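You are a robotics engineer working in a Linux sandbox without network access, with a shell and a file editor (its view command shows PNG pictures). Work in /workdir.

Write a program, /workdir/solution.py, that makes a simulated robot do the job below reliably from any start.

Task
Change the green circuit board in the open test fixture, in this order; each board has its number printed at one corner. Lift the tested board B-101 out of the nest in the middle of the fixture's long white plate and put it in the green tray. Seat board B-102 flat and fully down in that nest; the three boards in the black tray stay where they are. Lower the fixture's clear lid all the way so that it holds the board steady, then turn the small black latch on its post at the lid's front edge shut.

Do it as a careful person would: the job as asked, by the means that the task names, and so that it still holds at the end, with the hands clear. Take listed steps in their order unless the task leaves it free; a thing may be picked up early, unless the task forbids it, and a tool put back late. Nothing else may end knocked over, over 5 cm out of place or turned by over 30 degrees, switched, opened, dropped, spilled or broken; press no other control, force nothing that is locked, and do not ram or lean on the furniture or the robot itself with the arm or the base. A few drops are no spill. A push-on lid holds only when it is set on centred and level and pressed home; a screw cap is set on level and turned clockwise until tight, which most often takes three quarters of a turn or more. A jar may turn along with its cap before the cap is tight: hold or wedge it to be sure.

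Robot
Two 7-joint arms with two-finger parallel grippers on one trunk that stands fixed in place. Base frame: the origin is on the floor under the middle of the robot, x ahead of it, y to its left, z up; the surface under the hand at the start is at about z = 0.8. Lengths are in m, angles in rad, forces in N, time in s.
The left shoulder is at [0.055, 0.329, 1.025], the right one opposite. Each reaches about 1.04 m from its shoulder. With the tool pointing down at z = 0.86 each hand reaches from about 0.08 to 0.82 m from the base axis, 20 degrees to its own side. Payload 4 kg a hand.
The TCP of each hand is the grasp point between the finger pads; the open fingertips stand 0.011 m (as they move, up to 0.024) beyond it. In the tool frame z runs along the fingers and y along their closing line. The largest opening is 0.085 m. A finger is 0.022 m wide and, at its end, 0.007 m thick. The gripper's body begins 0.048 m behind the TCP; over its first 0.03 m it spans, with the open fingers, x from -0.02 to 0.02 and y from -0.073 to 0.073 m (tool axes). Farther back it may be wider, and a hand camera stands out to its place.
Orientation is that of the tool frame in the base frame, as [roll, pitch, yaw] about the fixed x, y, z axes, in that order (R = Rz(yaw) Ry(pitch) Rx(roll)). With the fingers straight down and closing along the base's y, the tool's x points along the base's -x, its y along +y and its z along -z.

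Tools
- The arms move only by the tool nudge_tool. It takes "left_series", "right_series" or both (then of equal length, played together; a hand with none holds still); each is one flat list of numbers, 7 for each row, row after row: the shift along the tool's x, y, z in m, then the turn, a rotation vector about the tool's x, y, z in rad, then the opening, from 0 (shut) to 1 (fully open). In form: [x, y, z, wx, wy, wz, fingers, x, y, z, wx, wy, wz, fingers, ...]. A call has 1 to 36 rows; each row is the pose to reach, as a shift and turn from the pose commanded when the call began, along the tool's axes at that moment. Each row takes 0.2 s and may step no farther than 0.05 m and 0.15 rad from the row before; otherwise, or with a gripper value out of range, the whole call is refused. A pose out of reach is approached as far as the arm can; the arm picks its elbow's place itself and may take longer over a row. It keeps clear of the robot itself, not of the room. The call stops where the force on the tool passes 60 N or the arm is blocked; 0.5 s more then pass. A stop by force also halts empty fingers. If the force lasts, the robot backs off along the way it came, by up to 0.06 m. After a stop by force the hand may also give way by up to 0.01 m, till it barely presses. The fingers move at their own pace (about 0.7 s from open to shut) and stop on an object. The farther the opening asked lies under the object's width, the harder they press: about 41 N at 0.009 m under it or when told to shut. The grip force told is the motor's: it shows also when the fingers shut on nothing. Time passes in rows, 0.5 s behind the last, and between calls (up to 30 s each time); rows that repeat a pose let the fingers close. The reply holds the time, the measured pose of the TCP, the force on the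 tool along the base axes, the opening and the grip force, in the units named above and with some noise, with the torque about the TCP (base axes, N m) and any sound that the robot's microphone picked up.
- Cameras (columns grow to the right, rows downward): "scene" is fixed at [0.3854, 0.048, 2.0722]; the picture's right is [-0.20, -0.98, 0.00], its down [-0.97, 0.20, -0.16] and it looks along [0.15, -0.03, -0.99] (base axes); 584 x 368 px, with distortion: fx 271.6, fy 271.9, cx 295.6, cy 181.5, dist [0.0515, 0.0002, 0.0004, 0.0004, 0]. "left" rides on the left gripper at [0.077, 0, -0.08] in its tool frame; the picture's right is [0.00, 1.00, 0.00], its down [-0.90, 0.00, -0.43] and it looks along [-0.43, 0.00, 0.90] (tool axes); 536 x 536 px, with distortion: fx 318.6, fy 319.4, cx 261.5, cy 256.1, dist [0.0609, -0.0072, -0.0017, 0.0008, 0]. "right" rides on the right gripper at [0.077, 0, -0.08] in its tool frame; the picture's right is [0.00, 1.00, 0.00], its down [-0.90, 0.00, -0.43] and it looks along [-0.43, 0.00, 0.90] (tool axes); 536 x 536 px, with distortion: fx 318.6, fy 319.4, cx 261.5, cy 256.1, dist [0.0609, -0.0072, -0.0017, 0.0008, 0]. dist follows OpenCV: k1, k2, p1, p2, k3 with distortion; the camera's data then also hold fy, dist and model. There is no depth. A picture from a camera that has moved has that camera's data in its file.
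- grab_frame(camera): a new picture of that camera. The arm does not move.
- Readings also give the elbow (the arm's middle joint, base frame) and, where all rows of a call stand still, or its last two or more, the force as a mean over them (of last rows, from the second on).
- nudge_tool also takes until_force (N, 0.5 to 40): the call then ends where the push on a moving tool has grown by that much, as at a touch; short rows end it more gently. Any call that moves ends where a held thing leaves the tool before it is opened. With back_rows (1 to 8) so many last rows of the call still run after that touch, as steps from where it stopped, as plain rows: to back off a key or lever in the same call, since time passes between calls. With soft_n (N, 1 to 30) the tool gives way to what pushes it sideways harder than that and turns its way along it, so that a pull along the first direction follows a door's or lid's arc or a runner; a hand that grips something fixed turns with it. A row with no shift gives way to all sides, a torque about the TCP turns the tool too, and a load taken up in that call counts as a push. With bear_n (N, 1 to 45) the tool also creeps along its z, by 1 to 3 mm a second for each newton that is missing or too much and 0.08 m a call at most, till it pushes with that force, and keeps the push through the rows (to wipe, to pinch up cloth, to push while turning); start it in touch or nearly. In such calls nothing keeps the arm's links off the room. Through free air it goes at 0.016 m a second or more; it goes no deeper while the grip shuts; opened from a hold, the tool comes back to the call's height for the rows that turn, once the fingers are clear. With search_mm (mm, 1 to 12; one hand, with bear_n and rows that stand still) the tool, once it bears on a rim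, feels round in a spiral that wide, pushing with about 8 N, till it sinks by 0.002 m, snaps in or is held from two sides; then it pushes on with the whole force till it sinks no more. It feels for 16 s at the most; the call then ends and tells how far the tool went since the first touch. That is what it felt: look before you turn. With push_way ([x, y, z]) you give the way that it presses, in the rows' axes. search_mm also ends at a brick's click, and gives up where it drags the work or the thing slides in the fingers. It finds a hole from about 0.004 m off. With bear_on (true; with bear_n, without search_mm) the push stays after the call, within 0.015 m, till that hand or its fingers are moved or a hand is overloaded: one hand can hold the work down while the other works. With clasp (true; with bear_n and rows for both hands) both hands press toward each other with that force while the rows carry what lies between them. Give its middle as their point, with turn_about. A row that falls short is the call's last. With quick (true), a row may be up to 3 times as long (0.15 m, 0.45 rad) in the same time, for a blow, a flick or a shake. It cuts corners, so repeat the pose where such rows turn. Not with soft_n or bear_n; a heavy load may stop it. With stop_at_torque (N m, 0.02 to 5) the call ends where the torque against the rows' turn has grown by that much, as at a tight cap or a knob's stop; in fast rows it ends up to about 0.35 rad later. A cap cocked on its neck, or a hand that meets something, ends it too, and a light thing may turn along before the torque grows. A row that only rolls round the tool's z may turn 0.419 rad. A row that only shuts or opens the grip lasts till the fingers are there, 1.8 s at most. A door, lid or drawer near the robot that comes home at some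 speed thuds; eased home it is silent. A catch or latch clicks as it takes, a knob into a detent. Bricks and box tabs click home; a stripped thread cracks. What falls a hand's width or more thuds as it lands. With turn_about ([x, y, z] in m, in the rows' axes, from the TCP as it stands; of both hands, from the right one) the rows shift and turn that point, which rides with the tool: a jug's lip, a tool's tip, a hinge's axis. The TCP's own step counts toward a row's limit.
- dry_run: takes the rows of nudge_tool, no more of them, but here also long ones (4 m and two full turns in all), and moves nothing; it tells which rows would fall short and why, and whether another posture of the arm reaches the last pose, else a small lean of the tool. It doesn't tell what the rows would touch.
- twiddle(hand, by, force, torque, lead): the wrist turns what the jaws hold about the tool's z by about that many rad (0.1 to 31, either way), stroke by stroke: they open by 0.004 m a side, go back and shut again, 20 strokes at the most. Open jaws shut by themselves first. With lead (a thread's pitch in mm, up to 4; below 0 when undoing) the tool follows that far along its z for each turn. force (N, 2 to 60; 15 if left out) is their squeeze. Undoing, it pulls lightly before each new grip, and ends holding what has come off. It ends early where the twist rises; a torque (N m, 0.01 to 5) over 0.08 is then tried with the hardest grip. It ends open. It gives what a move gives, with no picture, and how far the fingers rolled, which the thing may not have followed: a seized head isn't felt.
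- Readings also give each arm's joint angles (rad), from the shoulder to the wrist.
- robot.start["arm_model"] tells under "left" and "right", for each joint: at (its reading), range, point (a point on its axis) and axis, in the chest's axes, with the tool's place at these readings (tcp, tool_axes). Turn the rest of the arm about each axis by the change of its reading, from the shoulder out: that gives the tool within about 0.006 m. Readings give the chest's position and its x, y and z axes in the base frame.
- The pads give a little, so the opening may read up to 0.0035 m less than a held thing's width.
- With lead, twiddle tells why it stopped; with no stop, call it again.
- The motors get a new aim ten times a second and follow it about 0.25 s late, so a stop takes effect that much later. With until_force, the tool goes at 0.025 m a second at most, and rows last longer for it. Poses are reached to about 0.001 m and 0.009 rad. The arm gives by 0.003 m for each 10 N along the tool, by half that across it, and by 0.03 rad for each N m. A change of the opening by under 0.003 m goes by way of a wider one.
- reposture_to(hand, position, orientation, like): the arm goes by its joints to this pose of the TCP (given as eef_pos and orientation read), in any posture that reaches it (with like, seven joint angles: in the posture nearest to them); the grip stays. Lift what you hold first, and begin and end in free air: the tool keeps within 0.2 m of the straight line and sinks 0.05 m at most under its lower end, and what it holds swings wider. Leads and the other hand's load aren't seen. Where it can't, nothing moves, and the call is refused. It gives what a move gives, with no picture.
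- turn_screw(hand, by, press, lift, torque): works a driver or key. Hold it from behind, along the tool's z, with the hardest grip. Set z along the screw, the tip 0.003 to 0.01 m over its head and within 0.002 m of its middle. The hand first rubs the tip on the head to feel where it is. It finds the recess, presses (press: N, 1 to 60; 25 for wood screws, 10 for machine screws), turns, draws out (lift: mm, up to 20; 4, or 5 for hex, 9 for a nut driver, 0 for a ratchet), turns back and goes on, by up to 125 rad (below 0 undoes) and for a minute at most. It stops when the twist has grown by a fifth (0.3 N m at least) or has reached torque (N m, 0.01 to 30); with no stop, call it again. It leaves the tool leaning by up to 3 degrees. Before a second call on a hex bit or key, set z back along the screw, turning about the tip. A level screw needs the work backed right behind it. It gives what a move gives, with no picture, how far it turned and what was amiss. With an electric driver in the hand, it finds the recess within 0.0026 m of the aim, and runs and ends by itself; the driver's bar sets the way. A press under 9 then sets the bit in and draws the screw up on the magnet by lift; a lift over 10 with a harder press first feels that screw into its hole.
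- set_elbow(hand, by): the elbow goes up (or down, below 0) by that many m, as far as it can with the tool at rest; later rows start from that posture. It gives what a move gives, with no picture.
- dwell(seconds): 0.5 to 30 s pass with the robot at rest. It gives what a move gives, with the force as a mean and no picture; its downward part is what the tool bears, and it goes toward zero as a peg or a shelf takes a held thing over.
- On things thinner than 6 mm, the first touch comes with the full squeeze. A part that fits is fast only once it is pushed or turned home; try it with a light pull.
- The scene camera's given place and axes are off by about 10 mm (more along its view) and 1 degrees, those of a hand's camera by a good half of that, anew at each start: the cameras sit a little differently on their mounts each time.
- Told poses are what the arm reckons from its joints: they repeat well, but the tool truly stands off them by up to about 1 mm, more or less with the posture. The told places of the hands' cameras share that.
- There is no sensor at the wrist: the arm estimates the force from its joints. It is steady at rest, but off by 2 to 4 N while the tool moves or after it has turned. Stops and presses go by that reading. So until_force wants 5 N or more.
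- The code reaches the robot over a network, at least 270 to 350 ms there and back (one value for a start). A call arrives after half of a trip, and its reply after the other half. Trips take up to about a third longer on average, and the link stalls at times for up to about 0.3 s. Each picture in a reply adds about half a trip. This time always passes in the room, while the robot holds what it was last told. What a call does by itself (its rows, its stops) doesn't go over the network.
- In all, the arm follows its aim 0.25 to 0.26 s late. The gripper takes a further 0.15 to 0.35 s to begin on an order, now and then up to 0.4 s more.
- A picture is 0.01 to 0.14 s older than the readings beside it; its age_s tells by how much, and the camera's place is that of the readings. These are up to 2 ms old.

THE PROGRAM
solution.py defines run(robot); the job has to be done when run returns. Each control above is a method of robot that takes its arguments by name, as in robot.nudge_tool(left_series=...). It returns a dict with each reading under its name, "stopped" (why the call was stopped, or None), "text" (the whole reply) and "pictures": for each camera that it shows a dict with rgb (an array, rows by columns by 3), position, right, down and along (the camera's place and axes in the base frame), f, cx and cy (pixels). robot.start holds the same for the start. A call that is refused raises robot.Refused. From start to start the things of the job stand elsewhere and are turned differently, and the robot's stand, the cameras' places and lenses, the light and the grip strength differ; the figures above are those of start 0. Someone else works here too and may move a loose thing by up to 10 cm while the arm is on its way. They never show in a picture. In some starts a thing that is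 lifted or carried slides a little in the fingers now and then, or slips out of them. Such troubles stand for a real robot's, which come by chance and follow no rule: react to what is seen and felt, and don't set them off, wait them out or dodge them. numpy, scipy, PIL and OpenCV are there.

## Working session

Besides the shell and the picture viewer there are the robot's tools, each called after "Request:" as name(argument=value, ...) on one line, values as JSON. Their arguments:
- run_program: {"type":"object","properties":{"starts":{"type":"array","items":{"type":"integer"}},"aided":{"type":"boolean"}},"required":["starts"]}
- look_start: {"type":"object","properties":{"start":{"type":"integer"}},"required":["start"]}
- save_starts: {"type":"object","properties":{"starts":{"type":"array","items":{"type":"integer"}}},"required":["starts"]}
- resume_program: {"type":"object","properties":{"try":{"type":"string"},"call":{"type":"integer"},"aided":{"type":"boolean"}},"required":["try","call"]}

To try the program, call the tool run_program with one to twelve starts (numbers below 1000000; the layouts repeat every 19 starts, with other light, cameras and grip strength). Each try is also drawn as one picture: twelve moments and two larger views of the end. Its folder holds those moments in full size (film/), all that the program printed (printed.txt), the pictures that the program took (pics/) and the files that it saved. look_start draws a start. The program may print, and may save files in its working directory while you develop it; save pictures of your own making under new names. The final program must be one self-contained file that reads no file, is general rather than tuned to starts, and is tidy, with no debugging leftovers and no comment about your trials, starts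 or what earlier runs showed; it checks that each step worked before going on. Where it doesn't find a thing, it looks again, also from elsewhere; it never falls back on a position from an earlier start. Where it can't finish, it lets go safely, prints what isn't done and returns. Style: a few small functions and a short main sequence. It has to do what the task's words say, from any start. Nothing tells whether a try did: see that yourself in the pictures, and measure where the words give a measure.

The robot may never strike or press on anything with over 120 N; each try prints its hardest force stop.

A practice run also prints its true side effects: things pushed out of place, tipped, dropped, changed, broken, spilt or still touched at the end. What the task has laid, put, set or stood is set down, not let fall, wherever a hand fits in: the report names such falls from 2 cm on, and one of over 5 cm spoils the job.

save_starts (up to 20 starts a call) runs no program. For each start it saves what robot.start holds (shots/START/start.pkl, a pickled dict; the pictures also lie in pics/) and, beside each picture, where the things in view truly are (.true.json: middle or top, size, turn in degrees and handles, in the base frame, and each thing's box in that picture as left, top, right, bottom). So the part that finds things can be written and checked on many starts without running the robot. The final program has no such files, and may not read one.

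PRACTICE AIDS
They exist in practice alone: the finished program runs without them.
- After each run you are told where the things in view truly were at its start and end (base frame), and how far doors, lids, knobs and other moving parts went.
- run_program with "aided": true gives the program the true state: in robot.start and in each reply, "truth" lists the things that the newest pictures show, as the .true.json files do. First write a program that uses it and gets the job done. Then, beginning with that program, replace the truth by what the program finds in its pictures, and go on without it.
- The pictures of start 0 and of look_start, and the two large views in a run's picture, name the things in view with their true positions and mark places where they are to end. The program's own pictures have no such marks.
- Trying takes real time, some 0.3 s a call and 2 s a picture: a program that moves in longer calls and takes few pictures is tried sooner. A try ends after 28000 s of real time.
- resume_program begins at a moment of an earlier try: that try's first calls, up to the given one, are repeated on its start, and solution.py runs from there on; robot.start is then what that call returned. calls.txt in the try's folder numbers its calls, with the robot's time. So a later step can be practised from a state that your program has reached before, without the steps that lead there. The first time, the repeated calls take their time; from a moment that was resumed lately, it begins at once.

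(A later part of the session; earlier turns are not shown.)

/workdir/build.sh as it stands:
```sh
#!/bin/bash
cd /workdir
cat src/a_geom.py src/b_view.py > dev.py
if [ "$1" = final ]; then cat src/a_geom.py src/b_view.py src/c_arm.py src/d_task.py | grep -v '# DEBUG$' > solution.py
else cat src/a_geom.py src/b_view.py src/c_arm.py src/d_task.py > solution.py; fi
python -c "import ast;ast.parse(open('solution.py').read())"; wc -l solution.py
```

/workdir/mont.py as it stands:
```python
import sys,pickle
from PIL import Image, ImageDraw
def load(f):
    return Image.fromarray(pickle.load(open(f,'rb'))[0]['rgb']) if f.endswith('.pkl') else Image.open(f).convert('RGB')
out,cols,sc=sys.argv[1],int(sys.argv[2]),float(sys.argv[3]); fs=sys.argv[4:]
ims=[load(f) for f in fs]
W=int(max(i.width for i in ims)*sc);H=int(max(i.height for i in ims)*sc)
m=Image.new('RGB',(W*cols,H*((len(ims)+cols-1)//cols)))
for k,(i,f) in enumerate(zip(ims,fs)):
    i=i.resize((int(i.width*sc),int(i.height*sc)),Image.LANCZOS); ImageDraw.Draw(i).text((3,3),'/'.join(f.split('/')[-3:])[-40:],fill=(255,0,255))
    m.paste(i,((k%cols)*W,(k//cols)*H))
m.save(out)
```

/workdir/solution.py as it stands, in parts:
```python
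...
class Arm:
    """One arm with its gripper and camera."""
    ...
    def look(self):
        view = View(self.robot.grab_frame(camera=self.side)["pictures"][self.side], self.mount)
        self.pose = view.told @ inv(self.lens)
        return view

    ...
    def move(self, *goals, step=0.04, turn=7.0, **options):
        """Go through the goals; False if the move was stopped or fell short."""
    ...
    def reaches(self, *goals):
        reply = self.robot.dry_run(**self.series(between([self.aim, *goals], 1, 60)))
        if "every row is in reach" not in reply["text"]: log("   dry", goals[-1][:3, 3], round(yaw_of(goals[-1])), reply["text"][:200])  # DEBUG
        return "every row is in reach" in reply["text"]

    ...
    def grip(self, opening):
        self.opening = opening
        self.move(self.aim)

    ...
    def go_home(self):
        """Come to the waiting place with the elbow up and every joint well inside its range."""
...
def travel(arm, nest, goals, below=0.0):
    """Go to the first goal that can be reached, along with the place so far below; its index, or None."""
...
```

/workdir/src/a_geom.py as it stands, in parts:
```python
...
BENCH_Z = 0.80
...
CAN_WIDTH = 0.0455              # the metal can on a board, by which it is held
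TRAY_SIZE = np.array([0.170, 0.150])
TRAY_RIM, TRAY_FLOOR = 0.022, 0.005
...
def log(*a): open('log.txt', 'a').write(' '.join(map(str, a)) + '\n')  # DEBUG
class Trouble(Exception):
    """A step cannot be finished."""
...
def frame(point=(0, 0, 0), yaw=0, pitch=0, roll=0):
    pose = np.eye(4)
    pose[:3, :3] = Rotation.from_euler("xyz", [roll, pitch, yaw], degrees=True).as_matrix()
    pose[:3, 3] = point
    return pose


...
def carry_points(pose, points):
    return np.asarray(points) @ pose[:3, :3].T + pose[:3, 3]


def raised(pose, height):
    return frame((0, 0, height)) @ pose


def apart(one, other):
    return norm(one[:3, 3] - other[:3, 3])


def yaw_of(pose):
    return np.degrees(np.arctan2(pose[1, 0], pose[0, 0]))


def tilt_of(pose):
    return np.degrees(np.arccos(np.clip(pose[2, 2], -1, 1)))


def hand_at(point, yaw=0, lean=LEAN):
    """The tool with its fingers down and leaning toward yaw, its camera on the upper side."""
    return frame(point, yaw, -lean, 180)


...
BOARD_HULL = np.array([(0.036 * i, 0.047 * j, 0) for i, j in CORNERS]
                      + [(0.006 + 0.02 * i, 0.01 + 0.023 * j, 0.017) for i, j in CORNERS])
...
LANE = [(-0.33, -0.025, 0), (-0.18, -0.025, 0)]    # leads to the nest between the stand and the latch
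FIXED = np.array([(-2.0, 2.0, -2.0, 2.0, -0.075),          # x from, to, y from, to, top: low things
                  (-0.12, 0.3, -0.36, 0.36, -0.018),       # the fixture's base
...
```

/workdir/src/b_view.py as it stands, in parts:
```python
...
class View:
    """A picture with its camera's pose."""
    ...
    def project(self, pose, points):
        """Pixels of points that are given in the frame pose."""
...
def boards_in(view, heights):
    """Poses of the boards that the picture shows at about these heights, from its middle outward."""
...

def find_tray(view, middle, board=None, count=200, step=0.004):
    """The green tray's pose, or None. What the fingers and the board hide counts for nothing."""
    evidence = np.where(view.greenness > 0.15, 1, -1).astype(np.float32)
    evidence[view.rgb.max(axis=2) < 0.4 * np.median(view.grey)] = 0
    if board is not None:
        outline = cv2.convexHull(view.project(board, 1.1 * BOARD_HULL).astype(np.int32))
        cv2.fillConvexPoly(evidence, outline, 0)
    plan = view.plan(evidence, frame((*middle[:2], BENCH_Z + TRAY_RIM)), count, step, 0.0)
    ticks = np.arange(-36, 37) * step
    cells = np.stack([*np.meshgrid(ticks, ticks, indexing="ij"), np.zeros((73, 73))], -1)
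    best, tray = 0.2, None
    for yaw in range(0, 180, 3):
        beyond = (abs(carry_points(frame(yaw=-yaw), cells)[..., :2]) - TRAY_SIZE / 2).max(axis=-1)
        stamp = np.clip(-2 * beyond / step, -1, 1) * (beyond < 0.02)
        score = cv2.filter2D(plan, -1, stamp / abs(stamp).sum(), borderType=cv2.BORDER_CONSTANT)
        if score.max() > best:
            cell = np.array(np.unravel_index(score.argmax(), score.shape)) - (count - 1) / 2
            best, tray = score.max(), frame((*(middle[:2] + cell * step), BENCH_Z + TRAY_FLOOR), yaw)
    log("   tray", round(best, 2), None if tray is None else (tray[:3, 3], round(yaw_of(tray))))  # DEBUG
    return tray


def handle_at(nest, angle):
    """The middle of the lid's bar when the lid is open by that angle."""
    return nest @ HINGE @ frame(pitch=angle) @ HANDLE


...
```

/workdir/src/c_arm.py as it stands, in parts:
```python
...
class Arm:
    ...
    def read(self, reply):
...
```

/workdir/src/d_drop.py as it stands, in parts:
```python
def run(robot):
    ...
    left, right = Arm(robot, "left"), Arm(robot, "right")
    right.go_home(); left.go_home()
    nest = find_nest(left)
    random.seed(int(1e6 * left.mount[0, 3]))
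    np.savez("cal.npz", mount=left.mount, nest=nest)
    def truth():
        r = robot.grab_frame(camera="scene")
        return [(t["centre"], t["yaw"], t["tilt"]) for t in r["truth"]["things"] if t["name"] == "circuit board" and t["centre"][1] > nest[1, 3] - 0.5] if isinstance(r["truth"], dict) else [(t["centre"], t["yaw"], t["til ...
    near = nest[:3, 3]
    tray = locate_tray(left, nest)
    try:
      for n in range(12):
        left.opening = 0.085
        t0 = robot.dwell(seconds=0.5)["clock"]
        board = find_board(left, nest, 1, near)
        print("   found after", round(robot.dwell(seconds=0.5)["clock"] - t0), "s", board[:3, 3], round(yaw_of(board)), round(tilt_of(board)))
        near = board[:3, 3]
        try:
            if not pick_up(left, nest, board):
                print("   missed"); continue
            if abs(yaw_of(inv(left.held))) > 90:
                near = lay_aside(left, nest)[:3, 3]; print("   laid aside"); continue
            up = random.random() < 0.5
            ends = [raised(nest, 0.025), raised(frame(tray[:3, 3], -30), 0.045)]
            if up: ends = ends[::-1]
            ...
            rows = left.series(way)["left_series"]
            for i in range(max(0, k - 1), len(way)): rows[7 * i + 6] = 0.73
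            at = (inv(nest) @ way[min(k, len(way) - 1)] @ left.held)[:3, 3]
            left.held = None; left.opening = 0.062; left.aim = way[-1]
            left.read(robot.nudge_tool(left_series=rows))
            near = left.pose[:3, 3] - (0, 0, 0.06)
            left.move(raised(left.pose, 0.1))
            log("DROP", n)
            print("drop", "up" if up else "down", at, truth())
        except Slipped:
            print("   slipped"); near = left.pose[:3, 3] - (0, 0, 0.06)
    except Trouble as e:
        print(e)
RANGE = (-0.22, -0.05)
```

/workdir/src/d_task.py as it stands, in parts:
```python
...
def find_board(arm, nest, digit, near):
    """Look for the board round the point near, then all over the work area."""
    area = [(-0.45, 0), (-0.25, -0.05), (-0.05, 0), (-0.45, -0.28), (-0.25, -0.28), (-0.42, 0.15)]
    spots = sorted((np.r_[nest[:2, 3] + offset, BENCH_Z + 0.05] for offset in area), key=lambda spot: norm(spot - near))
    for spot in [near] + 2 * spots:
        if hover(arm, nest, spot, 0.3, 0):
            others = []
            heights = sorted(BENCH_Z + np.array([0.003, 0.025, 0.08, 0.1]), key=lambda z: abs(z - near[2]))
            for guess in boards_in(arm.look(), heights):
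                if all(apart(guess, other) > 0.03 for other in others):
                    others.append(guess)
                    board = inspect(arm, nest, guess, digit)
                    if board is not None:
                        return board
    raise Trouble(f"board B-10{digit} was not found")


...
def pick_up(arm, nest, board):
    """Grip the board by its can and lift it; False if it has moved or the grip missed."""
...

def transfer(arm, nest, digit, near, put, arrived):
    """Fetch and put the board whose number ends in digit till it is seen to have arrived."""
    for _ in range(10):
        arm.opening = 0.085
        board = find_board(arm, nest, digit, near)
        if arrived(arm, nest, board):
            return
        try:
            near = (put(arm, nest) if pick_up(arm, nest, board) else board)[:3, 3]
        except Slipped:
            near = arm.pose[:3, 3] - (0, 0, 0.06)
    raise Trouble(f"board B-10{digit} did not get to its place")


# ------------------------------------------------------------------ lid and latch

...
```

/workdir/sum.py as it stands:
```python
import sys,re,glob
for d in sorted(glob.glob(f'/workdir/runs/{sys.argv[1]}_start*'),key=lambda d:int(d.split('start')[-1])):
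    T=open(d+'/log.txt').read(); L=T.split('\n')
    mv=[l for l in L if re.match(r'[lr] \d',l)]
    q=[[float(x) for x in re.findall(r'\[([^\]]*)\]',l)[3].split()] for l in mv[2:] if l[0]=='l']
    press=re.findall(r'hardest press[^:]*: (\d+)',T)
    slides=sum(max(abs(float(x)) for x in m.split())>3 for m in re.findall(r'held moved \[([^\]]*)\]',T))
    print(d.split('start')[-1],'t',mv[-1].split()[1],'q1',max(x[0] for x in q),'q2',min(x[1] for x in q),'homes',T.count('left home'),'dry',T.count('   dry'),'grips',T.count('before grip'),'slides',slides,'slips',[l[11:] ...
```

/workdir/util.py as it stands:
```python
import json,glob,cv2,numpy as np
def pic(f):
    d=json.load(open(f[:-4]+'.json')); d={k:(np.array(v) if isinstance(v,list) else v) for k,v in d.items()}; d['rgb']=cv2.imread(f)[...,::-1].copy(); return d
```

```bash
cd /workdir && python sum.py 015; cp solution.py /workdir/backup_015.py; grep -h "off nest" runs/015_start*/log.txt | awk 'length<140' | cut -c1-130 | grep -v -- '-[0-9][0-9]\.' | head -12
```

```text
2 t 299.5 q1 1.6 q2 0.2 homes 5 dry 28 grips 2 slides 0 slips [] unseen 0 press [] ['click']  Done.
4 t 251.1 q1 2.2 q2 0.1 homes 5 dry 0 grips 2 slides 1 slips [] unseen 0 press [] ['click']  Done.
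5 t 271.9 q1 1.9 q2 0.1 homes 5 dry 10 grips 3 slides 1 slips ['[0.4349 0.0227 0.8456]'] unseen 0 press [] ['click']  Done.
7 t 218.7 q1 2.0 q2 0.1 homes 5 dry 0 grips 2 slides 0 slips [] unseen 0 press [] ['click']  Done.
10 t 247.4 q1 1.7 q2 0.1 homes 5 dry 4 grips 2 slides 0 slips [] unseen 0 press [] ['click']  Done.
11 t 251.2 q1 2.1 q2 0.1 homes 5 dry 0 grips 3 slides 0 slips [] unseen 0 press [] ['click']  Done.
12 t 233.3 q1 2.5 q2 0.1 homes 5 dry 0 grips 2 slides 0 slips [] unseen 0 press [] ['click']  Done.
13 t 247.9 q1 1.7 q2 0.2 homes 5 dry 12 grips 2 slides 1 slips [] unseen 0 press [] ['click']  Done.
14 t 286.9 q1 1.9 q2 0.1 homes 5 dry 0 grips 3 slides 0 slips ['[0.3779 0.0386 0.8478]'] unseen 0 press [] ['click']  Done.
   off nest [ 0.3524  0.6076 -0.1674  0.317   0.6073  0.0673  0.3169  0.6342  0.1521  0.3524  0.6345 -0.0826]
   off nest [-0.1794  0.4926  0.4653 -0.0126  0.4924  0.3931 -0.0132  0.3644  0.112  -0.18    0.3646  0.1843]
   off nest [-0.8988  1.1034  0.2195 -1.0765  1.1031  0.3375 -1.0773  1.2396  0.0144 -0.8997  1.2399 -0.1036]
   off nest [ 0.1751  0.0436 -0.0034  0.1974  0.0435  0.1243  0.1973  0.0266  0.0495  0.1751  0.0267 -0.0782]
   off nest [-0.5667 -0.4525  0.228  -0.5298 -0.4539 -0.283  -0.5301 -0.4834 -0.496  -0.567  -0.482   0.015 ]
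   off nest [ 0.108  -1.2483 -0.1673  0.218  -1.2484 -0.1184  0.2178 -1.3327 -0.0018  0.1079 -1.3326 -0.0507]
   off nest [-0.2956  0.3296  0.6129  0.1737  0.3277  0.2246  0.1716 -0.0335 -0.1938 -0.2977 -0.0315  0.1945]
   off nest [ 0.4126 -0.0676  0.0031  0.3632 -0.0678  0.1983  0.3624 -0.0293 -0.1234  0.4118 -0.029  -0.3186]
   off nest [ 0.2924 -0.4113  0.0631  0.3931 -0.4113  0.03    0.3926 -0.4886 -0.2479  0.2918 -0.4885 -0.2148]
```

```bash
cd /workdir && ls runs/014_start0/pics/*.png | xargs -n1 basename | tr '\n' ' '; echo; ls runs/014_start9/pics/*.png | xargs -n1 basename | tr '\n' ' '; echo; sed -n 40,52p runs/014_start0/calls.txt | tr '\n' ';'; echo; sed -n 58,72p runs/014_start9/calls.txt | tr '\n' ';'
```

```text
000_left.png 000_right.png 000_scene.png 001_left.png 002_right.png 010_left.png 012_left.png 015_left.png 017_left.png 020_left.png 022_left.png 024_left.png 025_left.png 027_scene.png 031_left.png 035_left.png 040_left.png 047_left.png 053_scene.png 057_left.png 061_left.png 065_left.png 069_left.png 073_left.png 077_left.png 081_left.png 085_left.png 089_left.png 093_left.png 096_left.png 100_left.png 104_left.png 107_left.png 112_left.png 115_left.png 119_left.png 123_left.png 126_left.png 130_left.png 133_left.png 137_left.png 
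000_left.png 000_right.png 000_scene.png 001_left.png 002_right.png 010_left.png 012_left.png 015_left.png 017_left.png 020_left.png 022_left.png 025_left.png 026_left.png 027_scene.png 031_left.png 035_left.png 040_left.png 046_left.png 052_scene.png 056_left.png 060_left.png 065_left.png 073_left.png 079_scene.png 083_left.png 087_left.png 092_left.png 098_left.png 101_left.png 106_left.png 112_left.png 116_left.png 121_left.png 126_left.png 131_left.png 136_left.png 141_left.png 146_left.png 149_left.png 154_left.png 158_left.png 162_left.png 167_left.png 171_left.png 176_left.png 
40 59.2 s dry_run;41 60.6 s nudge_tool;42 63.0 s nudge_tool;43 64.5 s nudge_tool;44 64.8 s grab_frame;45 66.2 s dwell;46 66.5 s dry_run;47 68.7 s nudge_tool;48 69.0 s grab_frame;49 71.4 s dry_run;50 74.4 s nudge_tool;51 74.7 s grab_frame;52 78.1 s dry_run;
58 92.9 s nudge_tool;59 94.6 s nudge_tool;60 95.0 s grab_frame;61 95.7 s dry_run;62 97.6 s nudge_tool;63 100.5 s nudge_tool;64 102.0 s nudge_tool;65 102.4 s grab_frame;66 104.0 s dwell;67 104.4 s dry_run;68 106.7 s nudge_tool;69 107.1 s grab_frame;70 112.8 s dry_run;71 114.7 s nudge_tool;72 115.2 s grab_frame;
```

```bash
cd /workdir && python mont.py /tmp/a.png 3 0.95 runs/014_start0/pics/057_left.png runs/014_start9/pics/083_left.png runs/014_start9/pics/087_left.png
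```

```text
(no output)
```

View /tmp/a.png

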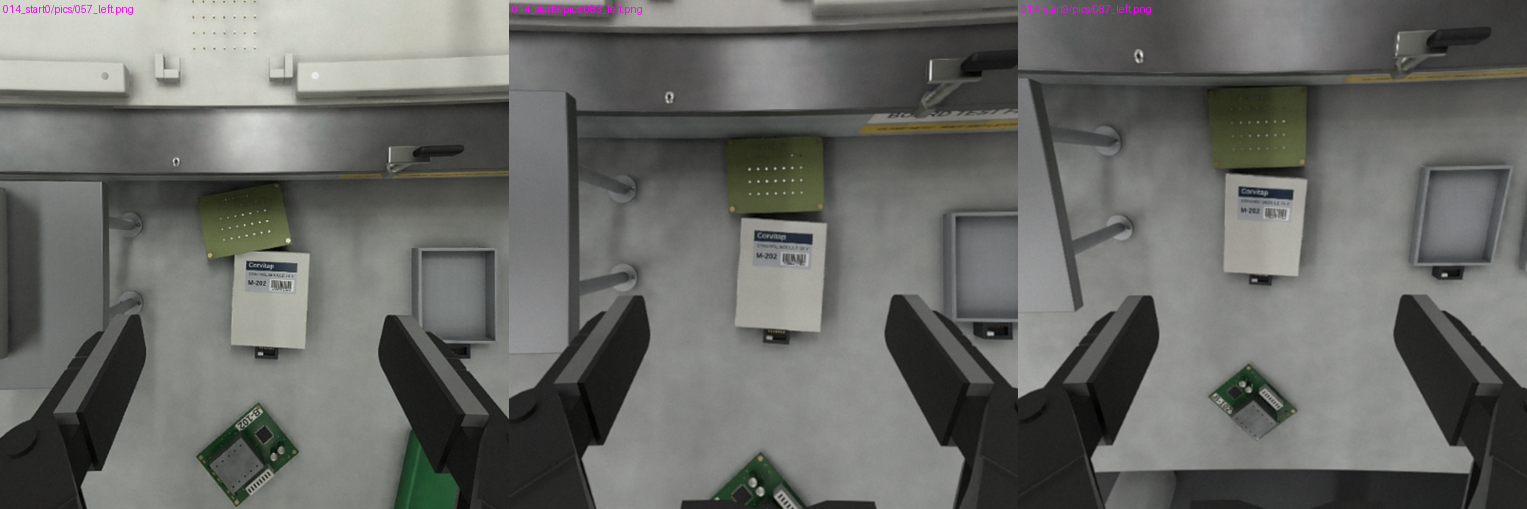

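```bash
cd /workdir && python - <<'E'
p='src/b_view.py'; s=open(p).read()
old=s[s.index("def find_tray("):s.index("def handle_at(")]
new='''def find_rectangle(view, evidence, middle, size, enough, count=200):
    """The pose of a level rectangle round middle with evidence +1 inside and -1 outside, or None."""
    step = size[0] / 44
    plan = view.plan(evidence.astype(np.float32), frame(middle), count, step, 0.0)
    ticks = np.arange(-36, 37) * step
    cells = np.stack([*np.meshgrid(ticks, ticks, indexing="ij"), np.zeros((73, 73))], -1)
    best, pose = enough, None
    for yaw in range(-90, 90, 3):
        beyond = (abs(carry_points(frame(yaw=-yaw), cells)[..., :2]) - size / 2).max(axis=-1) / step
        stamp = np.clip(-2 * beyond, -1, 1) * (beyond < 5)
        score = cv2.filter2D(plan, -1, stamp / abs(stamp).sum(), borderType=cv2.BORDER_CONSTANT)
        if score.max() > best:
            cell = np.array(np.unravel_index(score.argmax(), score.shape)) - (count - 1) / 2
            best, pose = score.max(), frame(middle + np.r_[cell * step, 0], yaw)
    log("   rectangle", size, round(best, 2), None if pose is None else (pose[:3, 3], round(yaw_of(pose))))  # DEBUG
    return pose


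def find_tray(view, middle, board=None):
    """The pose of the green tray's floor, or None. What the fingers and the board hide counts for nothing."""
    evidence = np.where(view.greenness > 0.15, 1.0, -1.0)
    evidence[view.rgb.max(axis=2) < 0.4 * np.median(view.grey)] = 0
    if board is not None:
        outline = cv2.convexHull(view.project(board, 1.1 * BOARD_HULL).astype(np.int32))
        cv2.fillConvexPoly(evidence, outline, 0)
    rim = find_rectangle(view, evidence, np.r_[middle[:2], BENCH_Z + TRAY_RIM], TRAY_SIZE, 0.2)
    return None if rim is None else raised(rim, TRAY_FLOOR - TRAY_RIM)


def find_upturned(view, middle):
    """The pose of a board that lies on its can and shows its olive underside, or None."""
    red, green, blue = np.moveaxis(cv2.GaussianBlur(view.rgb, (0, 0), 2), -1, 0)
    olive = (np.minimum(red, green) - blue > 0.2 * (green + 20)) & (green > 0.9 * red)
    back = find_rectangle(view, np.where(olive, 1, -1), np.r_[middle[:2], BENCH_Z + 0.018], BOARD_SIZE, 0.5)
    return None if back is None else back @ frame(yaw=90, pitch=180)


'''
s=s.replace(old,new); open(p,'w').write(s)
p='src/a_geom.py'; s=open(p).read()
s=s.replace("TRAY_SIZE =","BOARD_SIZE = np.array([0.094, 0.072])\nTRAY_SIZE =",1)
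s=s.replace("FIXED = np.array([(-2.0","STRIP = np.array([-0.24, -0.145])                  # free bench between the module and the grey case\nFIXED = np.array([(-2.0")
open(p,'w').write(s)
E
./build.sh; cat > t11.py <<'E'
import sys,glob,time
from dev import *
import dev
from util import pic
np.set_printoptions(precision=4,suppress=True,linewidth=200,legacy="1.25")
out=[]
dev.log=lambda *a:out.append(a)
import inspect
def score(v,m):
    red, green, blue = np.moveaxis(cv2.GaussianBlur(v.rgb, (0, 0), 2), -1, 0)
    olive = (np.minimum(red, green) - blue > 0.2 * (green + 20)) & (green > 0.9 * red)
    find_rectangle(v, np.where(olive, 1, -1), np.r_[m[:2], BENCH_Z + 0.018], BOARD_SIZE, -1); return out[-1][2:]
for run,ids in (('014_start0',(57,61,65,69)),('014_start9',(83,87,92,98)),('010_start6',(90,97,108))):
    for i in ids:
        v=View(pic(f'runs/{run}/pics/{i:03d}_left.png')); t=time.time(); print(run,i,score(v,v.camera[:3,3]),round(time.time()-t,2))
worst=[]
for f in sorted(glob.glob('runs/015_start*/pics/*left.png'))[::3]:
    v=View(pic(f))
    if v.camera[2,3]>1.08: worst.append((score(v,v.camera[:3,3])[0],f))
print(len(worst),sorted(worst)[-3:])
E
python t11.py
```

```text
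870 solution.py
014_start0 57 (0.79, (array([0.5868, 0.1084, 0.818 ]), -81)) 0.12
014_start0 61 (0.11, (array([0.1865, 0.046 , 0.818 ]), -51)) 0.11
014_start0 65 (0.85, (array([0.588 , 0.1081, 0.818 ]), -84)) 0.12
014_start0 69 (0.11, (array([0.2692, 0.2743, 0.818 ]), 39)) 0.11
014_start9 83 (0.87, (array([0.5985, 0.136 , 0.818 ]), -90)) 0.12
014_start9 87 (0.95, (array([0.5996, 0.1348, 0.818 ]), -90)) 0.11
014_start9 92 (0.11, (array([0.0661, 0.1339, 0.818 ]), -51)) 0.12
014_start9 98 (0.45, (array([0.5858, 0.1332, 0.818 ]), -87)) 0.11
010_start6 90 (0.88, (array([0.5702, 0.2124, 0.818 ]), -6)) 0.12
010_start6 97 (0.88, (array([0.5672, 0.2131, 0.818 ]), 0)) 0.11
010_start6 108 (0.69, (array([0.555 , 0.2098, 0.818 ]), 0)) 0.11
48 [(0.11, 'runs/015_start2/pics/001_left.png'), (0.11, 'runs/015_start2/pics/015_left.png'), (0.11, 'runs/015_start4/pics/000_left.png')]
```

```bash
cd /workdir && python - <<'E'
p='src/b_view.py'; s=open(p).read()
s=s.replace("back @ frame(yaw=90, pitch=180)","back @ frame(roll=180)")
s=s.replace('''"""The pose of a board that lies on its can and shows its olive underside, or None."""''','''"""The olive underside of a board that lies on its can (x along it, z down), or None."""''')
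open(p,'w').write(s)
p='src/a_geom.py'; s=open(p).read()
s=s.replace("STRIP = np.array([-0.24, -0.145])                  #","STRIP = frame((-0.24, -0.145, -0.082))             #")
open(p,'w').write(s)
p='src/d_task.py'; s=open(p).read()
old='''            others = []
            heights = sorted(BENCH_Z + np.array([0.003, 0.025, 0.08, 0.1]), key=lambda z: abs(z - near[2]))
            for guess in boards_in(arm.look(), heights):
'''
new='''            view, others = arm.look(), []
            upturned = find_upturned(view, spot)
            if upturned is not None:
                return upturned
            heights = sorted(BENCH_Z + np.array([0.003, 0.025, 0.08, 0.1]), key=lambda z: abs(z - near[2]))
            for guess in boards_in(view, heights):
'''
assert old in s; s=s.replace(old,new)
old=s[s.index("def transfer("):s.index("# ------------------------------------------------------------------ lid and latch")]
new='''def slide_clear(arm, nest, back):
    """Press on an upturned board and slide it into the free strip, with its long side pointing ahead."""
    x, y, z = (inv(nest) @ back)[:3, 3]
    turn = (yaw_of(back) + 45) % 180 - 45
    stops = [((x, y), 0), ((x, -0.12), 0), ((min(x, -0.18), STRIP[1, 3]), 0.5), (STRIP[:2, 3], 1)]
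    way = [nest @ hand_at((*point, z), turn * (0.5 - part) - 25, 45) @ frame((0, 0, -0.028))
           for point, part in stops]
    arm.opening = 0.03
    if travel(arm, nest, [raised(way[0], 0.04)], below=0.02) is None:
        raise Trouble("a board lies upside down where it cannot be reached")
    arm.move(raised(way[0], -0.015), step=0.004, until_force=6)
    arm.move(*[raised(pose, (arm.aim - way[0])[2, 3]) for pose in way[1:]],
             step=0.02, bear_n=8, push_way=(-arm.aim[2, :3]).tolist())
    arm.move(raised(arm.pose, 0.04))


def turn_over(arm, nest, back):
    """Grip an upturned board by its long edges, roll it round, stand it on the bench and let it tip back."""
    hold = frame(back[:3, 3], yaw_of(back)) @ hand_at((-0.03, 0, 0.006), 0, 55)
    if travel(arm, nest, [raised(hold, 0.045)], below=0.045) is None:
        raise Trouble("a board lies upside down where it cannot be gripped")
    if arm.move(hold, step=0.005, until_force=8):
        arm.grip(0.064)
        arm.move(raised(hold, 0.085))
        rolls = [[arm.aim @ frame(yaw=angle) for angle in np.linspace(0, end, 27)] for end in (180, -180)]
        if arm.gap > 0.067 and any(arm.reaches(*roll) and arm.move(*roll, turn=8) for roll in rolls):
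            arm.move(frame((0.04, 0, -0.045)) @ arm.aim, step=0.004, until_force=6)
        arm.grip(0.085)
    arm.go_home()


def transfer(arm, nest, digit, near, put, arrived):
    """Fetch and put the board whose number ends in digit till it is seen to have arrived."""
    for _ in range(14):
        arm.opening = 0.085
        board = find_board(arm, nest, digit, near)
        if tilt_of(board) > 90:
            clear = apart(board, nest @ STRIP) < 0.03 and abs(yaw_of(board)) < 20
            (turn_over if clear else slide_clear)(arm, nest, board)
            near = (nest @ STRIP)[:3, 3]
        elif arrived(arm, nest, board):
            return
        else:
            try:
                near = (put(arm, nest) if pick_up(arm, nest, board) else board)[:3, 3]
            except Slipped:
                near = arm.pose[:3, 3] - (0, 0, 0.06)
    raise Trouble(f"board B-10{digit} did not get to its place")


'''
s=s.replace(old,new); open(p,'w').write(s)
E
cat > src/d_res.py <<'E'


def run(robot):
    np.set_printoptions(precision=4, suppress=True, linewidth=250, legacy="1.25")
    robot.start = dict(robot.start)
    for k, v in robot.dwell(seconds=0.5).items(): robot.start.setdefault(k, v)
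    robot.start.setdefault("arm_model", {"left": {"point": [0, (0.055, 0.328, 0)]}})
    left = Arm(robot, "left")
    cal = np.load(CAL); left.mount, nest = cal["mount"], cal["nest"]
    try:
        transfer(left, nest, 1, carry_points(nest, (-0.2, -0.03, -0.05)), put_in_tray, lies_in_tray)
        print("Done")
    except Trouble as e: print(e)
E
cat > res.sh <<'E'
#!/bin/bash
# res.sh RUNFOLDER : resume harness with that run's calibration inlined
cd /workdir; ./build.sh; python - "$1" <<'P'
import sys,numpy as np
c=np.load(f'runs/{sys.argv[1]}/cal.npz')
s=open('src/d_res.py').read().replace("np.load(CAL)","dict(mount=np.array(%r), nest=np.array(%r))"%(c['mount'].tolist(),c['nest'].tolist()))
open('solution.py','a').write(s)
P
E
chmod +x res.sh; ./res.sh 014_start9
```

```text
909 solution.py
```

Request:
resume_program(try="014_start9", call=66)

```text
start 9: the program ran to its end; ended at 256 s after 78 calls; force stops 0; side effects: none; picture: runs/016_start9/film.png
truly, at the start (base frame, m): circuit board middle [0.742, 0.177, 0.909], turned 90.0 degrees; green tray top [0.29, -0.318, 0.803], turned -118.0 degrees; circuit board middle [0.26, 0.152, 0.809], turned -138.0 degrees; board nest top [0.742, 0.177, 0.9], turned 90.0 degrees; acrylic fixture lid middle [0.889, 0.169, 1.099], turned to 72.0 degrees (shut 0.0, open 72.0); lid latch middle [0.627, 0.034, 0.936], turned to 90.0 degrees (shut 0.0, open 90.0); module cover middle [0.548, 0.349, 0.979], turned 90.0 degrees; electronics module middle [0.54, 0.349, 0.971], turned 90.0 degrees; pass tray middle [0.29, -0.318, 0.811], turned -118.0 degrees; circuit board middle [0.474, -0.385, 0.813], turned 87.0 degrees; board tray middle [0.52, -0.445, 0.811], turned 90.0 degrees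; module cover middle [0.52, 0.485, 0.818], turned 93.0 degrees; circuit board middle [0.567, -0.385, 0.813], turned 93.0 degrees; grey case cover middle [0.5, -0.185, 0.806], turned 94.0 degrees; electronics module middle [0.512, 0.485, 0.81], turned 93.0 degrees; module cover middle [0.505, 0.135, 0.818], turned 86.0 degrees
truly, at the end (base frame, m): circuit board middle [0.292, -0.317, 0.813], turned 60.0 degrees; green tray top [0.29, -0.318, 0.803], turned -118.0 degrees; circuit board middle [0.26, 0.152, 0.809], turned -138.0 degrees; board nest top [0.742, 0.177, 0.9], turned 90.0 degrees; acrylic fixture lid middle [0.889, 0.169, 1.099], turned to 72.0 degrees (shut 0.0, open 72.0); lid latch middle [0.627, 0.034, 0.936], turned to 90.0 degrees (shut 0.0, open 90.0); pass tray middle [0.29, -0.318, 0.811], turned -118.0 degrees; circuit board middle [0.474, -0.385, 0.813], turned 87.0 degrees; grey case cover middle [0.5, -0.185, 0.806], turned 94.0 degrees; board tray middle [0.52, -0.445, 0.811], turned 90.0 degrees; circuit board middle [0.567, -0.385, 0.813], turned 93.0 degrees; grey module case middle [0.497, -0.07, 0.807], turned 90.0 degrees; circuit board middle [0.566, -0.504, 0.813], turned 89.0 degrees; tray-side clamp lever middle [0.76, -0.115, 0.955], turned to -0.0 degrees (shut 0.0, open 58.0); tray-side clamp arm middle [0.76, -0.094, 0.915], turned to 0.0 degrees (shut 0.0, open 90.0); reject tray middle [0.735, -0.53, 0.811], turned 90.0 degrees
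truly, parts that move: acrylic fixture lid turns from 0 (shut) to 72 (open) degrees: 72 at the start, 72 to 72 on the way, 72 at the end; lid latch turns from 0 (shut) to 90 (open) degrees: 90 at the start, 90 to 90 on the way, 90 at the end; tray-side clamp lever turns from 0 (shut) to 58 (open) degrees: -0 at the start, -0 to -0 on the way, -0 at the end; sprung pressure fingers slides from 0 (shut) to 3 (open) mm: -0 at the start, -0 to -0 on the way, -0 at the end; tray-side clamp arm turns from 0 (shut) to 90 (open) degrees: 0 at the start, 0 to 0 on the way, 0 at the end; console-side clamp arm turns from 0 (shut) to 90 (open) degrees: 0 at the start, 0 to 0 on the way, 0 at the end; console-side clamp lever turns from 0 (shut) to 58 (open) degrees: -0 at the start, -0 to -0 on the way, -0 at the end
Done
```

```bash
cd /workdir && grep -v "   at \|   digit" runs/016_start9/log.txt | cut -c1-215 | head -42
```

```text
l 109.0 5 [0.5097 0.1466 1.0467] miss [-0.2  0.3  0.3] yaw 0 F [-1.8, -0.1, 1.1] 0.0853 [ 1.3  0.3  1.   1.8 -0.1  0.8 -0.3]
   rectangle [0.094 0.072] 0.88 (array([0.5951, 0.1392, 0.818 ]), -90)
l 114.0 10 [0.5765 0.1323 0.8778] miss [-0.7 -0.  -0.3] yaw 20 F [-1.2, 0.4, 2.2] 0.0299 [ 1.4  0.9  1.1  2.  -0.3  0.2 -0.7]
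l 117.2 14 [0.5765 0.1323 0.8228] miss [-0.  -0.1 19.5] yaw 20 F [0.5, -0.9, -0.7] 0.0302 [ 1.3  0.9  1.   2.  -0.4  0.1 -0.8] stopped in row 12 (left hand): the force on the tool changed by as much as was asked; th
l 122.0 19 [0.4962 0.0501 0.8423] miss [ 2.6 -1.4  0. ] yaw -70 F [2.2, -2.6, 9.2] 0.0302 [ 0.3  0.7  0.1  2.1  1.4 -0.8 -0.5]
l 123.3 2 [0.4988 0.0487 0.8823] miss [-0.9 -0.6 -6.6] yaw -70 F [-0.2, 0.5, -2.7] 0.0299 [ 0.3  0.6  0.1  2.1  1.5 -0.7 -0.6]
l 132.9 23 [0.4699 0.0315 1.0147] miss [-0.8  0.3 -5.9] yaw 0 F [-1.1, 0.9, -0.6] 0.0853 [ 1.7  1.1  2.   1.7  2.  -1.4 -2.9]
   rectangle [0.094 0.072] 0.92 (array([0.5062, 0.0283, 0.818 ]), 3)
l 135.3 3 [0.4693 0.0317 1.1   ] miss [ 0.2  0.5 -6.4] yaw 0 F [-0.3, -0.5, -2.2] 0.0853 [ 1.6  1.   2.   1.6  2.1 -1.5 -3. ]
left home [0.5598 0.1197 1.1201] [ 0.578  0.265  0.08   1.401  0.213  1.094 -0.565]
l 150.0 12 [0.4763 0.0268 0.869 ] miss [-1.2 -1.2  0.9] yaw 3 F [-0.4, 1.0, -0.8] 0.0853 [ 1.4  0.7  0.4  2.2  1.8  0.6 -2.9]
l 153.0 10 [0.4763 0.0268 0.824 ] miss [-1.9 -0.6  0.9] yaw 3 F [1.8, -0.9, -0.4] 0.0853 [ 1.3  0.8  0.3  2.2  1.9  0.7 -3.1]
l 155.2 1 [0.4763 0.0268 0.824 ] miss [-2.  -0.5  1.1] yaw 3 F [1.4, -1.2, -0.4] 0.0727 [ 1.3  0.8  0.3  2.2  1.9  0.7 -3.1]
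l 156.7 3 [0.4763 0.0268 0.909 ] miss [-1.4  0.   1.1] yaw 3 F [0.7, -0.6, -2.0] 0.0727 [ 1.4  0.6  0.4  2.2  1.7  0.6 -2.7]
l 162.8 24 [0.4763 0.0268 0.909 ] miss [-1.1 -0.5  0.5] yaw -70 F [0.5, -1.7, -0.2] 0.0727 [ 1.4  0.6  0.4  2.2  1.6  0.6 -1.6]
l 168.4 24 [0.4763 0.0268 0.909 ] miss [-1.9 -0.4  1. ] yaw -127 F [0.3, -1.9, 1.7] 0.0727 [ 1.5  0.6  0.5  2.2  1.6  0.6 -0.1]
l 172.3 15 [0.4763 0.0268 0.909 ] miss [-1.1 -0.2  0.4] yaw -177 F [0.3, -2.3, 2.1] 0.0727 [1.5 0.6 0.5 2.2 1.6 0.6 0.5]
l 176.3 16 [0.5163 0.0268 0.864 ] miss [-8.3 -0.3  9.6] yaw -177 F [1.8, 0.3, 0.8] 0.0727 [1.4 0.7 0.5 2.1 1.8 0.5 0.3] stopped in row 15 (left hand): the force on the tool changed by as much as was asked; the comma
l 177.9 1 [0.508  0.0265 0.8736] miss [-0.3  0.1 -1. ] yaw -177 F [1.2, 0.4, 0.0] 0.0853 [1.4 0.7 0.5 2.1 1.8 0.5 0.3]
l 180.8 6 [0.5077 0.0266 1.1   ] miss [-0.1 -0.6 -1.7] yaw -177 F [0.4, 0.3, -0.3] 0.0853 [1.3 0.2 0.3 1.9 1.1 0.8 1.4]
left home [0.5601 0.1205 1.1192] [ 0.586  0.267  0.099  1.403  0.199  1.094 -0.548]
l 190.6 8 [0.4699 0.0315 1.0147] miss [ 0.3 -1.3  0.3] yaw 0 F [0.6, 1.7, -2.6] 0.0853 [ 0.9  0.3  0.1  1.7  0.4  0.9 -1. ]
   rectangle [0.094 0.072] 0.5 None
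l 198.1 24 [0.4785 0.0276 0.8864] miss [ 0.2 -1.1  0.7] yaw -91 F [2.0, 1.0, -1.9] 0.0853 [-0.3  0.9 -1.1  1.7  0.6  0.7  0.6]
l 199.2 1 [0.4785 0.0276 0.8864] miss [ 0.2 -1.1  0.5] yaw -91 F [1.7, 1.0, -1.6] 0.0853 [-0.3  0.9 -1.1  1.7  0.6  0.7  0.6]
l 202.1 5 [0.4939 0.0605 0.9569] miss [-0.3 -1.1  0.2] yaw -91 F [-0.1, 0.9, -1.3] 0.0853 [-0.4  0.8 -1.2  1.6  0.5  0.9  0.7]
   rectangle [0.17 0.15] 0.2 None
l 205.8 6 [0.5032 0.0272 0.8662] miss [ 0.6 -1.7  0.6] yaw -91 F [0.4, 0.0, -2.2] 0.0623 [-0.2  0.9 -1.1  1.7  0.6  0.7  0.6]
   before grip [0.4934 0.0272 0.8016] -91.1 0.3 0.93
l 207.9 3 [0.5033 0.0275 0.8512] miss [-0.2 -1.6  0.5] yaw -91 F [0.4, 0.4, -2.1] 0.0623 [-0.2  0.9 -1.1  1.7  0.6  0.7  0.6]
l 209.4 3 [0.5033 0.0275 0.8512] miss [ 0.3 -0.4 -0.2] yaw -91 F [-0.1, 0.1, -3.2] 0.0623 [-0.2  1.  -1.1  1.7  0.6  0.7  0.6]
l 211.8 4 [0.5034 0.0274 0.8312] miss [ 0.6 -0.1  1. ] yaw -91 F [-0.3, 0.0, 2.3] 0.0623 [-0.2  1.  -1.   1.7  0.7  0.7  0.6]
l 214.0 1 [0.5034 0.0274 0.8312] miss [ 0.7 -0.1  1.2] yaw -91 F [0.4, -0.4, 1.1] 0.0461 [-0.2  1.  -1.   1.7  0.7  0.7  0.6]
l 215.8 4 [0.5041 0.0273 0.8574] miss [1.5 0.  0.7] yaw -91 F [1.1, 0.2, 0.8] 0.0461 [-0.2  0.9 -1.1  1.7  0.6  0.7  0.7]
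   held moved [-0.1762  0.5684 -0.309 ] 0.2 0.3
   rectangle [0.17 0.15] 0.95 (array([ 0.3212, -0.3106,  0.822 ]), -27)
l 223.3 24 [ 0.3569 -0.2247  0.8799] miss [ 1.2 -0.   1.6] yaw -27 F [-1.1, 2.2, 0.1] 0.0461 [ 1.2  0.7 -0.   1.5  0.5  0.7 -1.1]
l 225.0 4 [ 0.3258 -0.3014  0.8811] miss [ 0.6 -0.4  3.1] yaw -27 F [-0.2, 1.6, 2.0] 0.0461 [ 1.3  0.8 -0.   1.2  0.5  0.8 -1.1]
   held moved [-0.077   0.0033 -0.0887] -0.0 0.0
   rectangle [0.17 0.15] 0.36 (array([ 0.2923, -0.3164,  0.822 ]), -30)
l 227.9 3 [ 0.2973 -0.3075  0.8812] miss [0.5 0.5 3.6] yaw -30 F [-0.7, 0.8, 1.3] 0.0461 [ 1.3  0.8 -0.   1.3  0.5  0.8 -1.1]
   held moved [-0.0242  0.0148 -0.0308] 0.0 0.1
```

View /workdir/runs/016_start9/film.png

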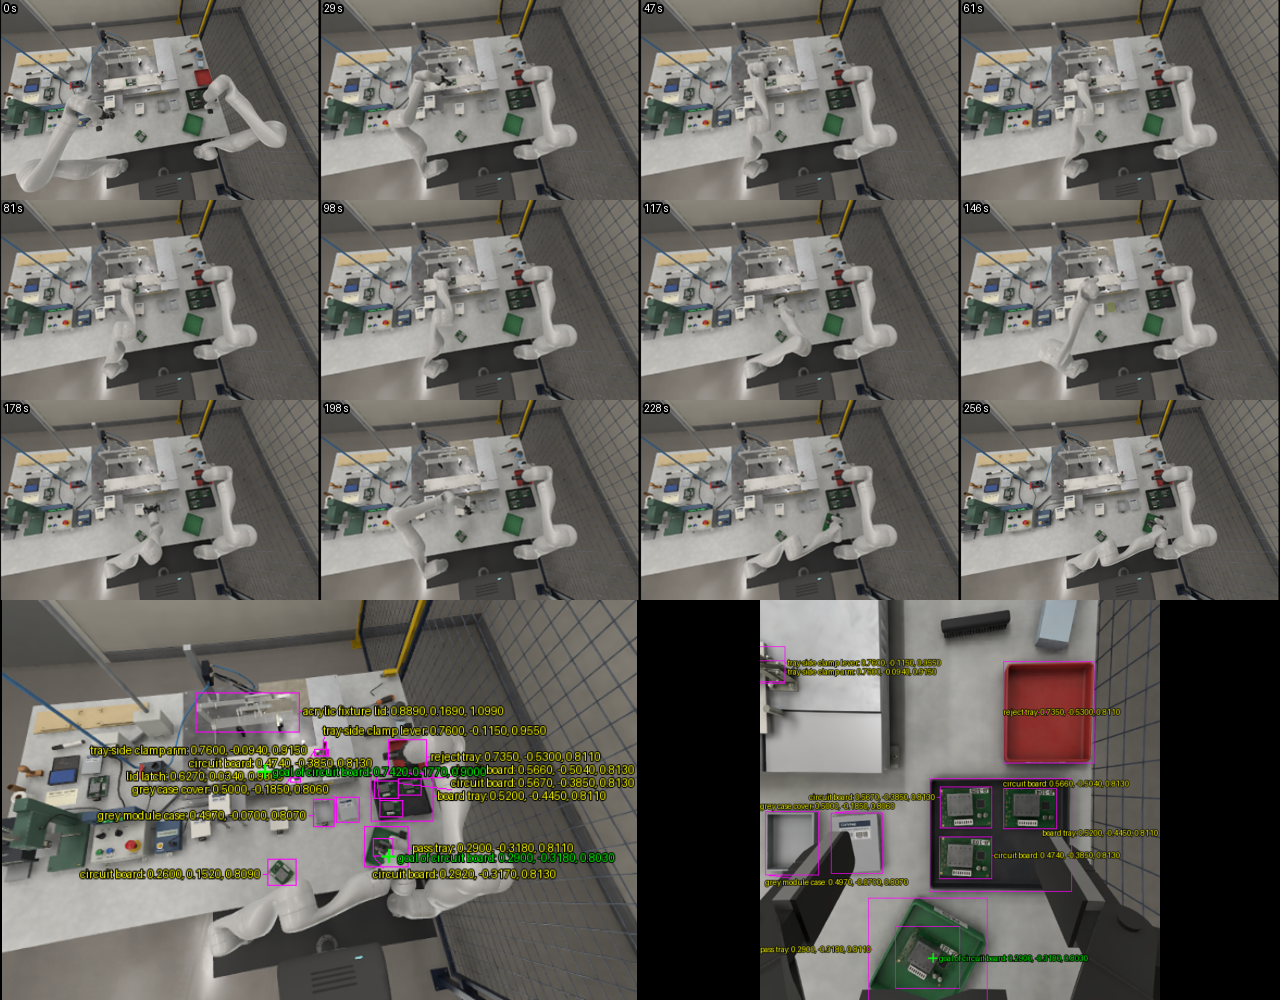

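```bash
cd /workdir && python - <<'E'
p='src/d_task.py'; s=open(p).read()
old='''push_way=(-arm.aim[2, :3]).tolist())
    arm.move(raised(arm.pose, 0.04))
'''
assert old in s
s=s.replace(old,'''push_way=(-arm.aim[2, :3]).tolist())
    arm.go_home()
''')
open(p,'w').write(s)
p='src/d_drop.py'; s=open(p).read()
s=s.replace("for n in range(12):","for n in range(26):")
s=s.replace('''        print("   found after", round(robot.dwell(seconds=0.5)["clock"] - t0), "s", board[:3, 3], round(yaw_of(board)), round(tilt_of(board)))
''','''        t1 = round(robot.dwell(seconds=0.5)["clock"] - t0)
        if t1 > 20: print("   found after", t1, "s")
        if tilt_of(board) > 90:
            clear = apart(board, nest @ STRIP) < 0.03 and abs(yaw_of(board)) < 20
            (turn_over if clear else slide_clear)(left, nest, board)
            near = (nest @ STRIP)[:3, 3]
            print("   turned" if clear else "   slid", truth()); continue
''')
old=s[s.index("    def truth():"):s.index("    near = nest[:3, 3]")]
s=s.replace(old,'''    def truth():
        r = robot.grab_frame(camera="scene")["truth"]
        r = r["things"] if isinstance(r, dict) else r
        return [((1000 * (t["centre"] - nest[:3, 3])).round().astype(int).tolist(), round(t["yaw"]), t["tilt"]) for t in r if t["name"] == "circuit board" and t["centre"][1] > nest[1, 3] - 0.5 and t["centre"][0] > nest[0, 3] - 0.36]
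''')
s=s.replace('"down", at, truth())','"down", round(1000 * at[0]), truth())')
s=s.replace("RANGE = (-0.22, -0.05)","RANGE = (-0.2, -0.115)")
open(p,'w').write(s)
E
./build.sh; cat src/d_drop.py >> solution.py
```

```text
909 solution.py
```

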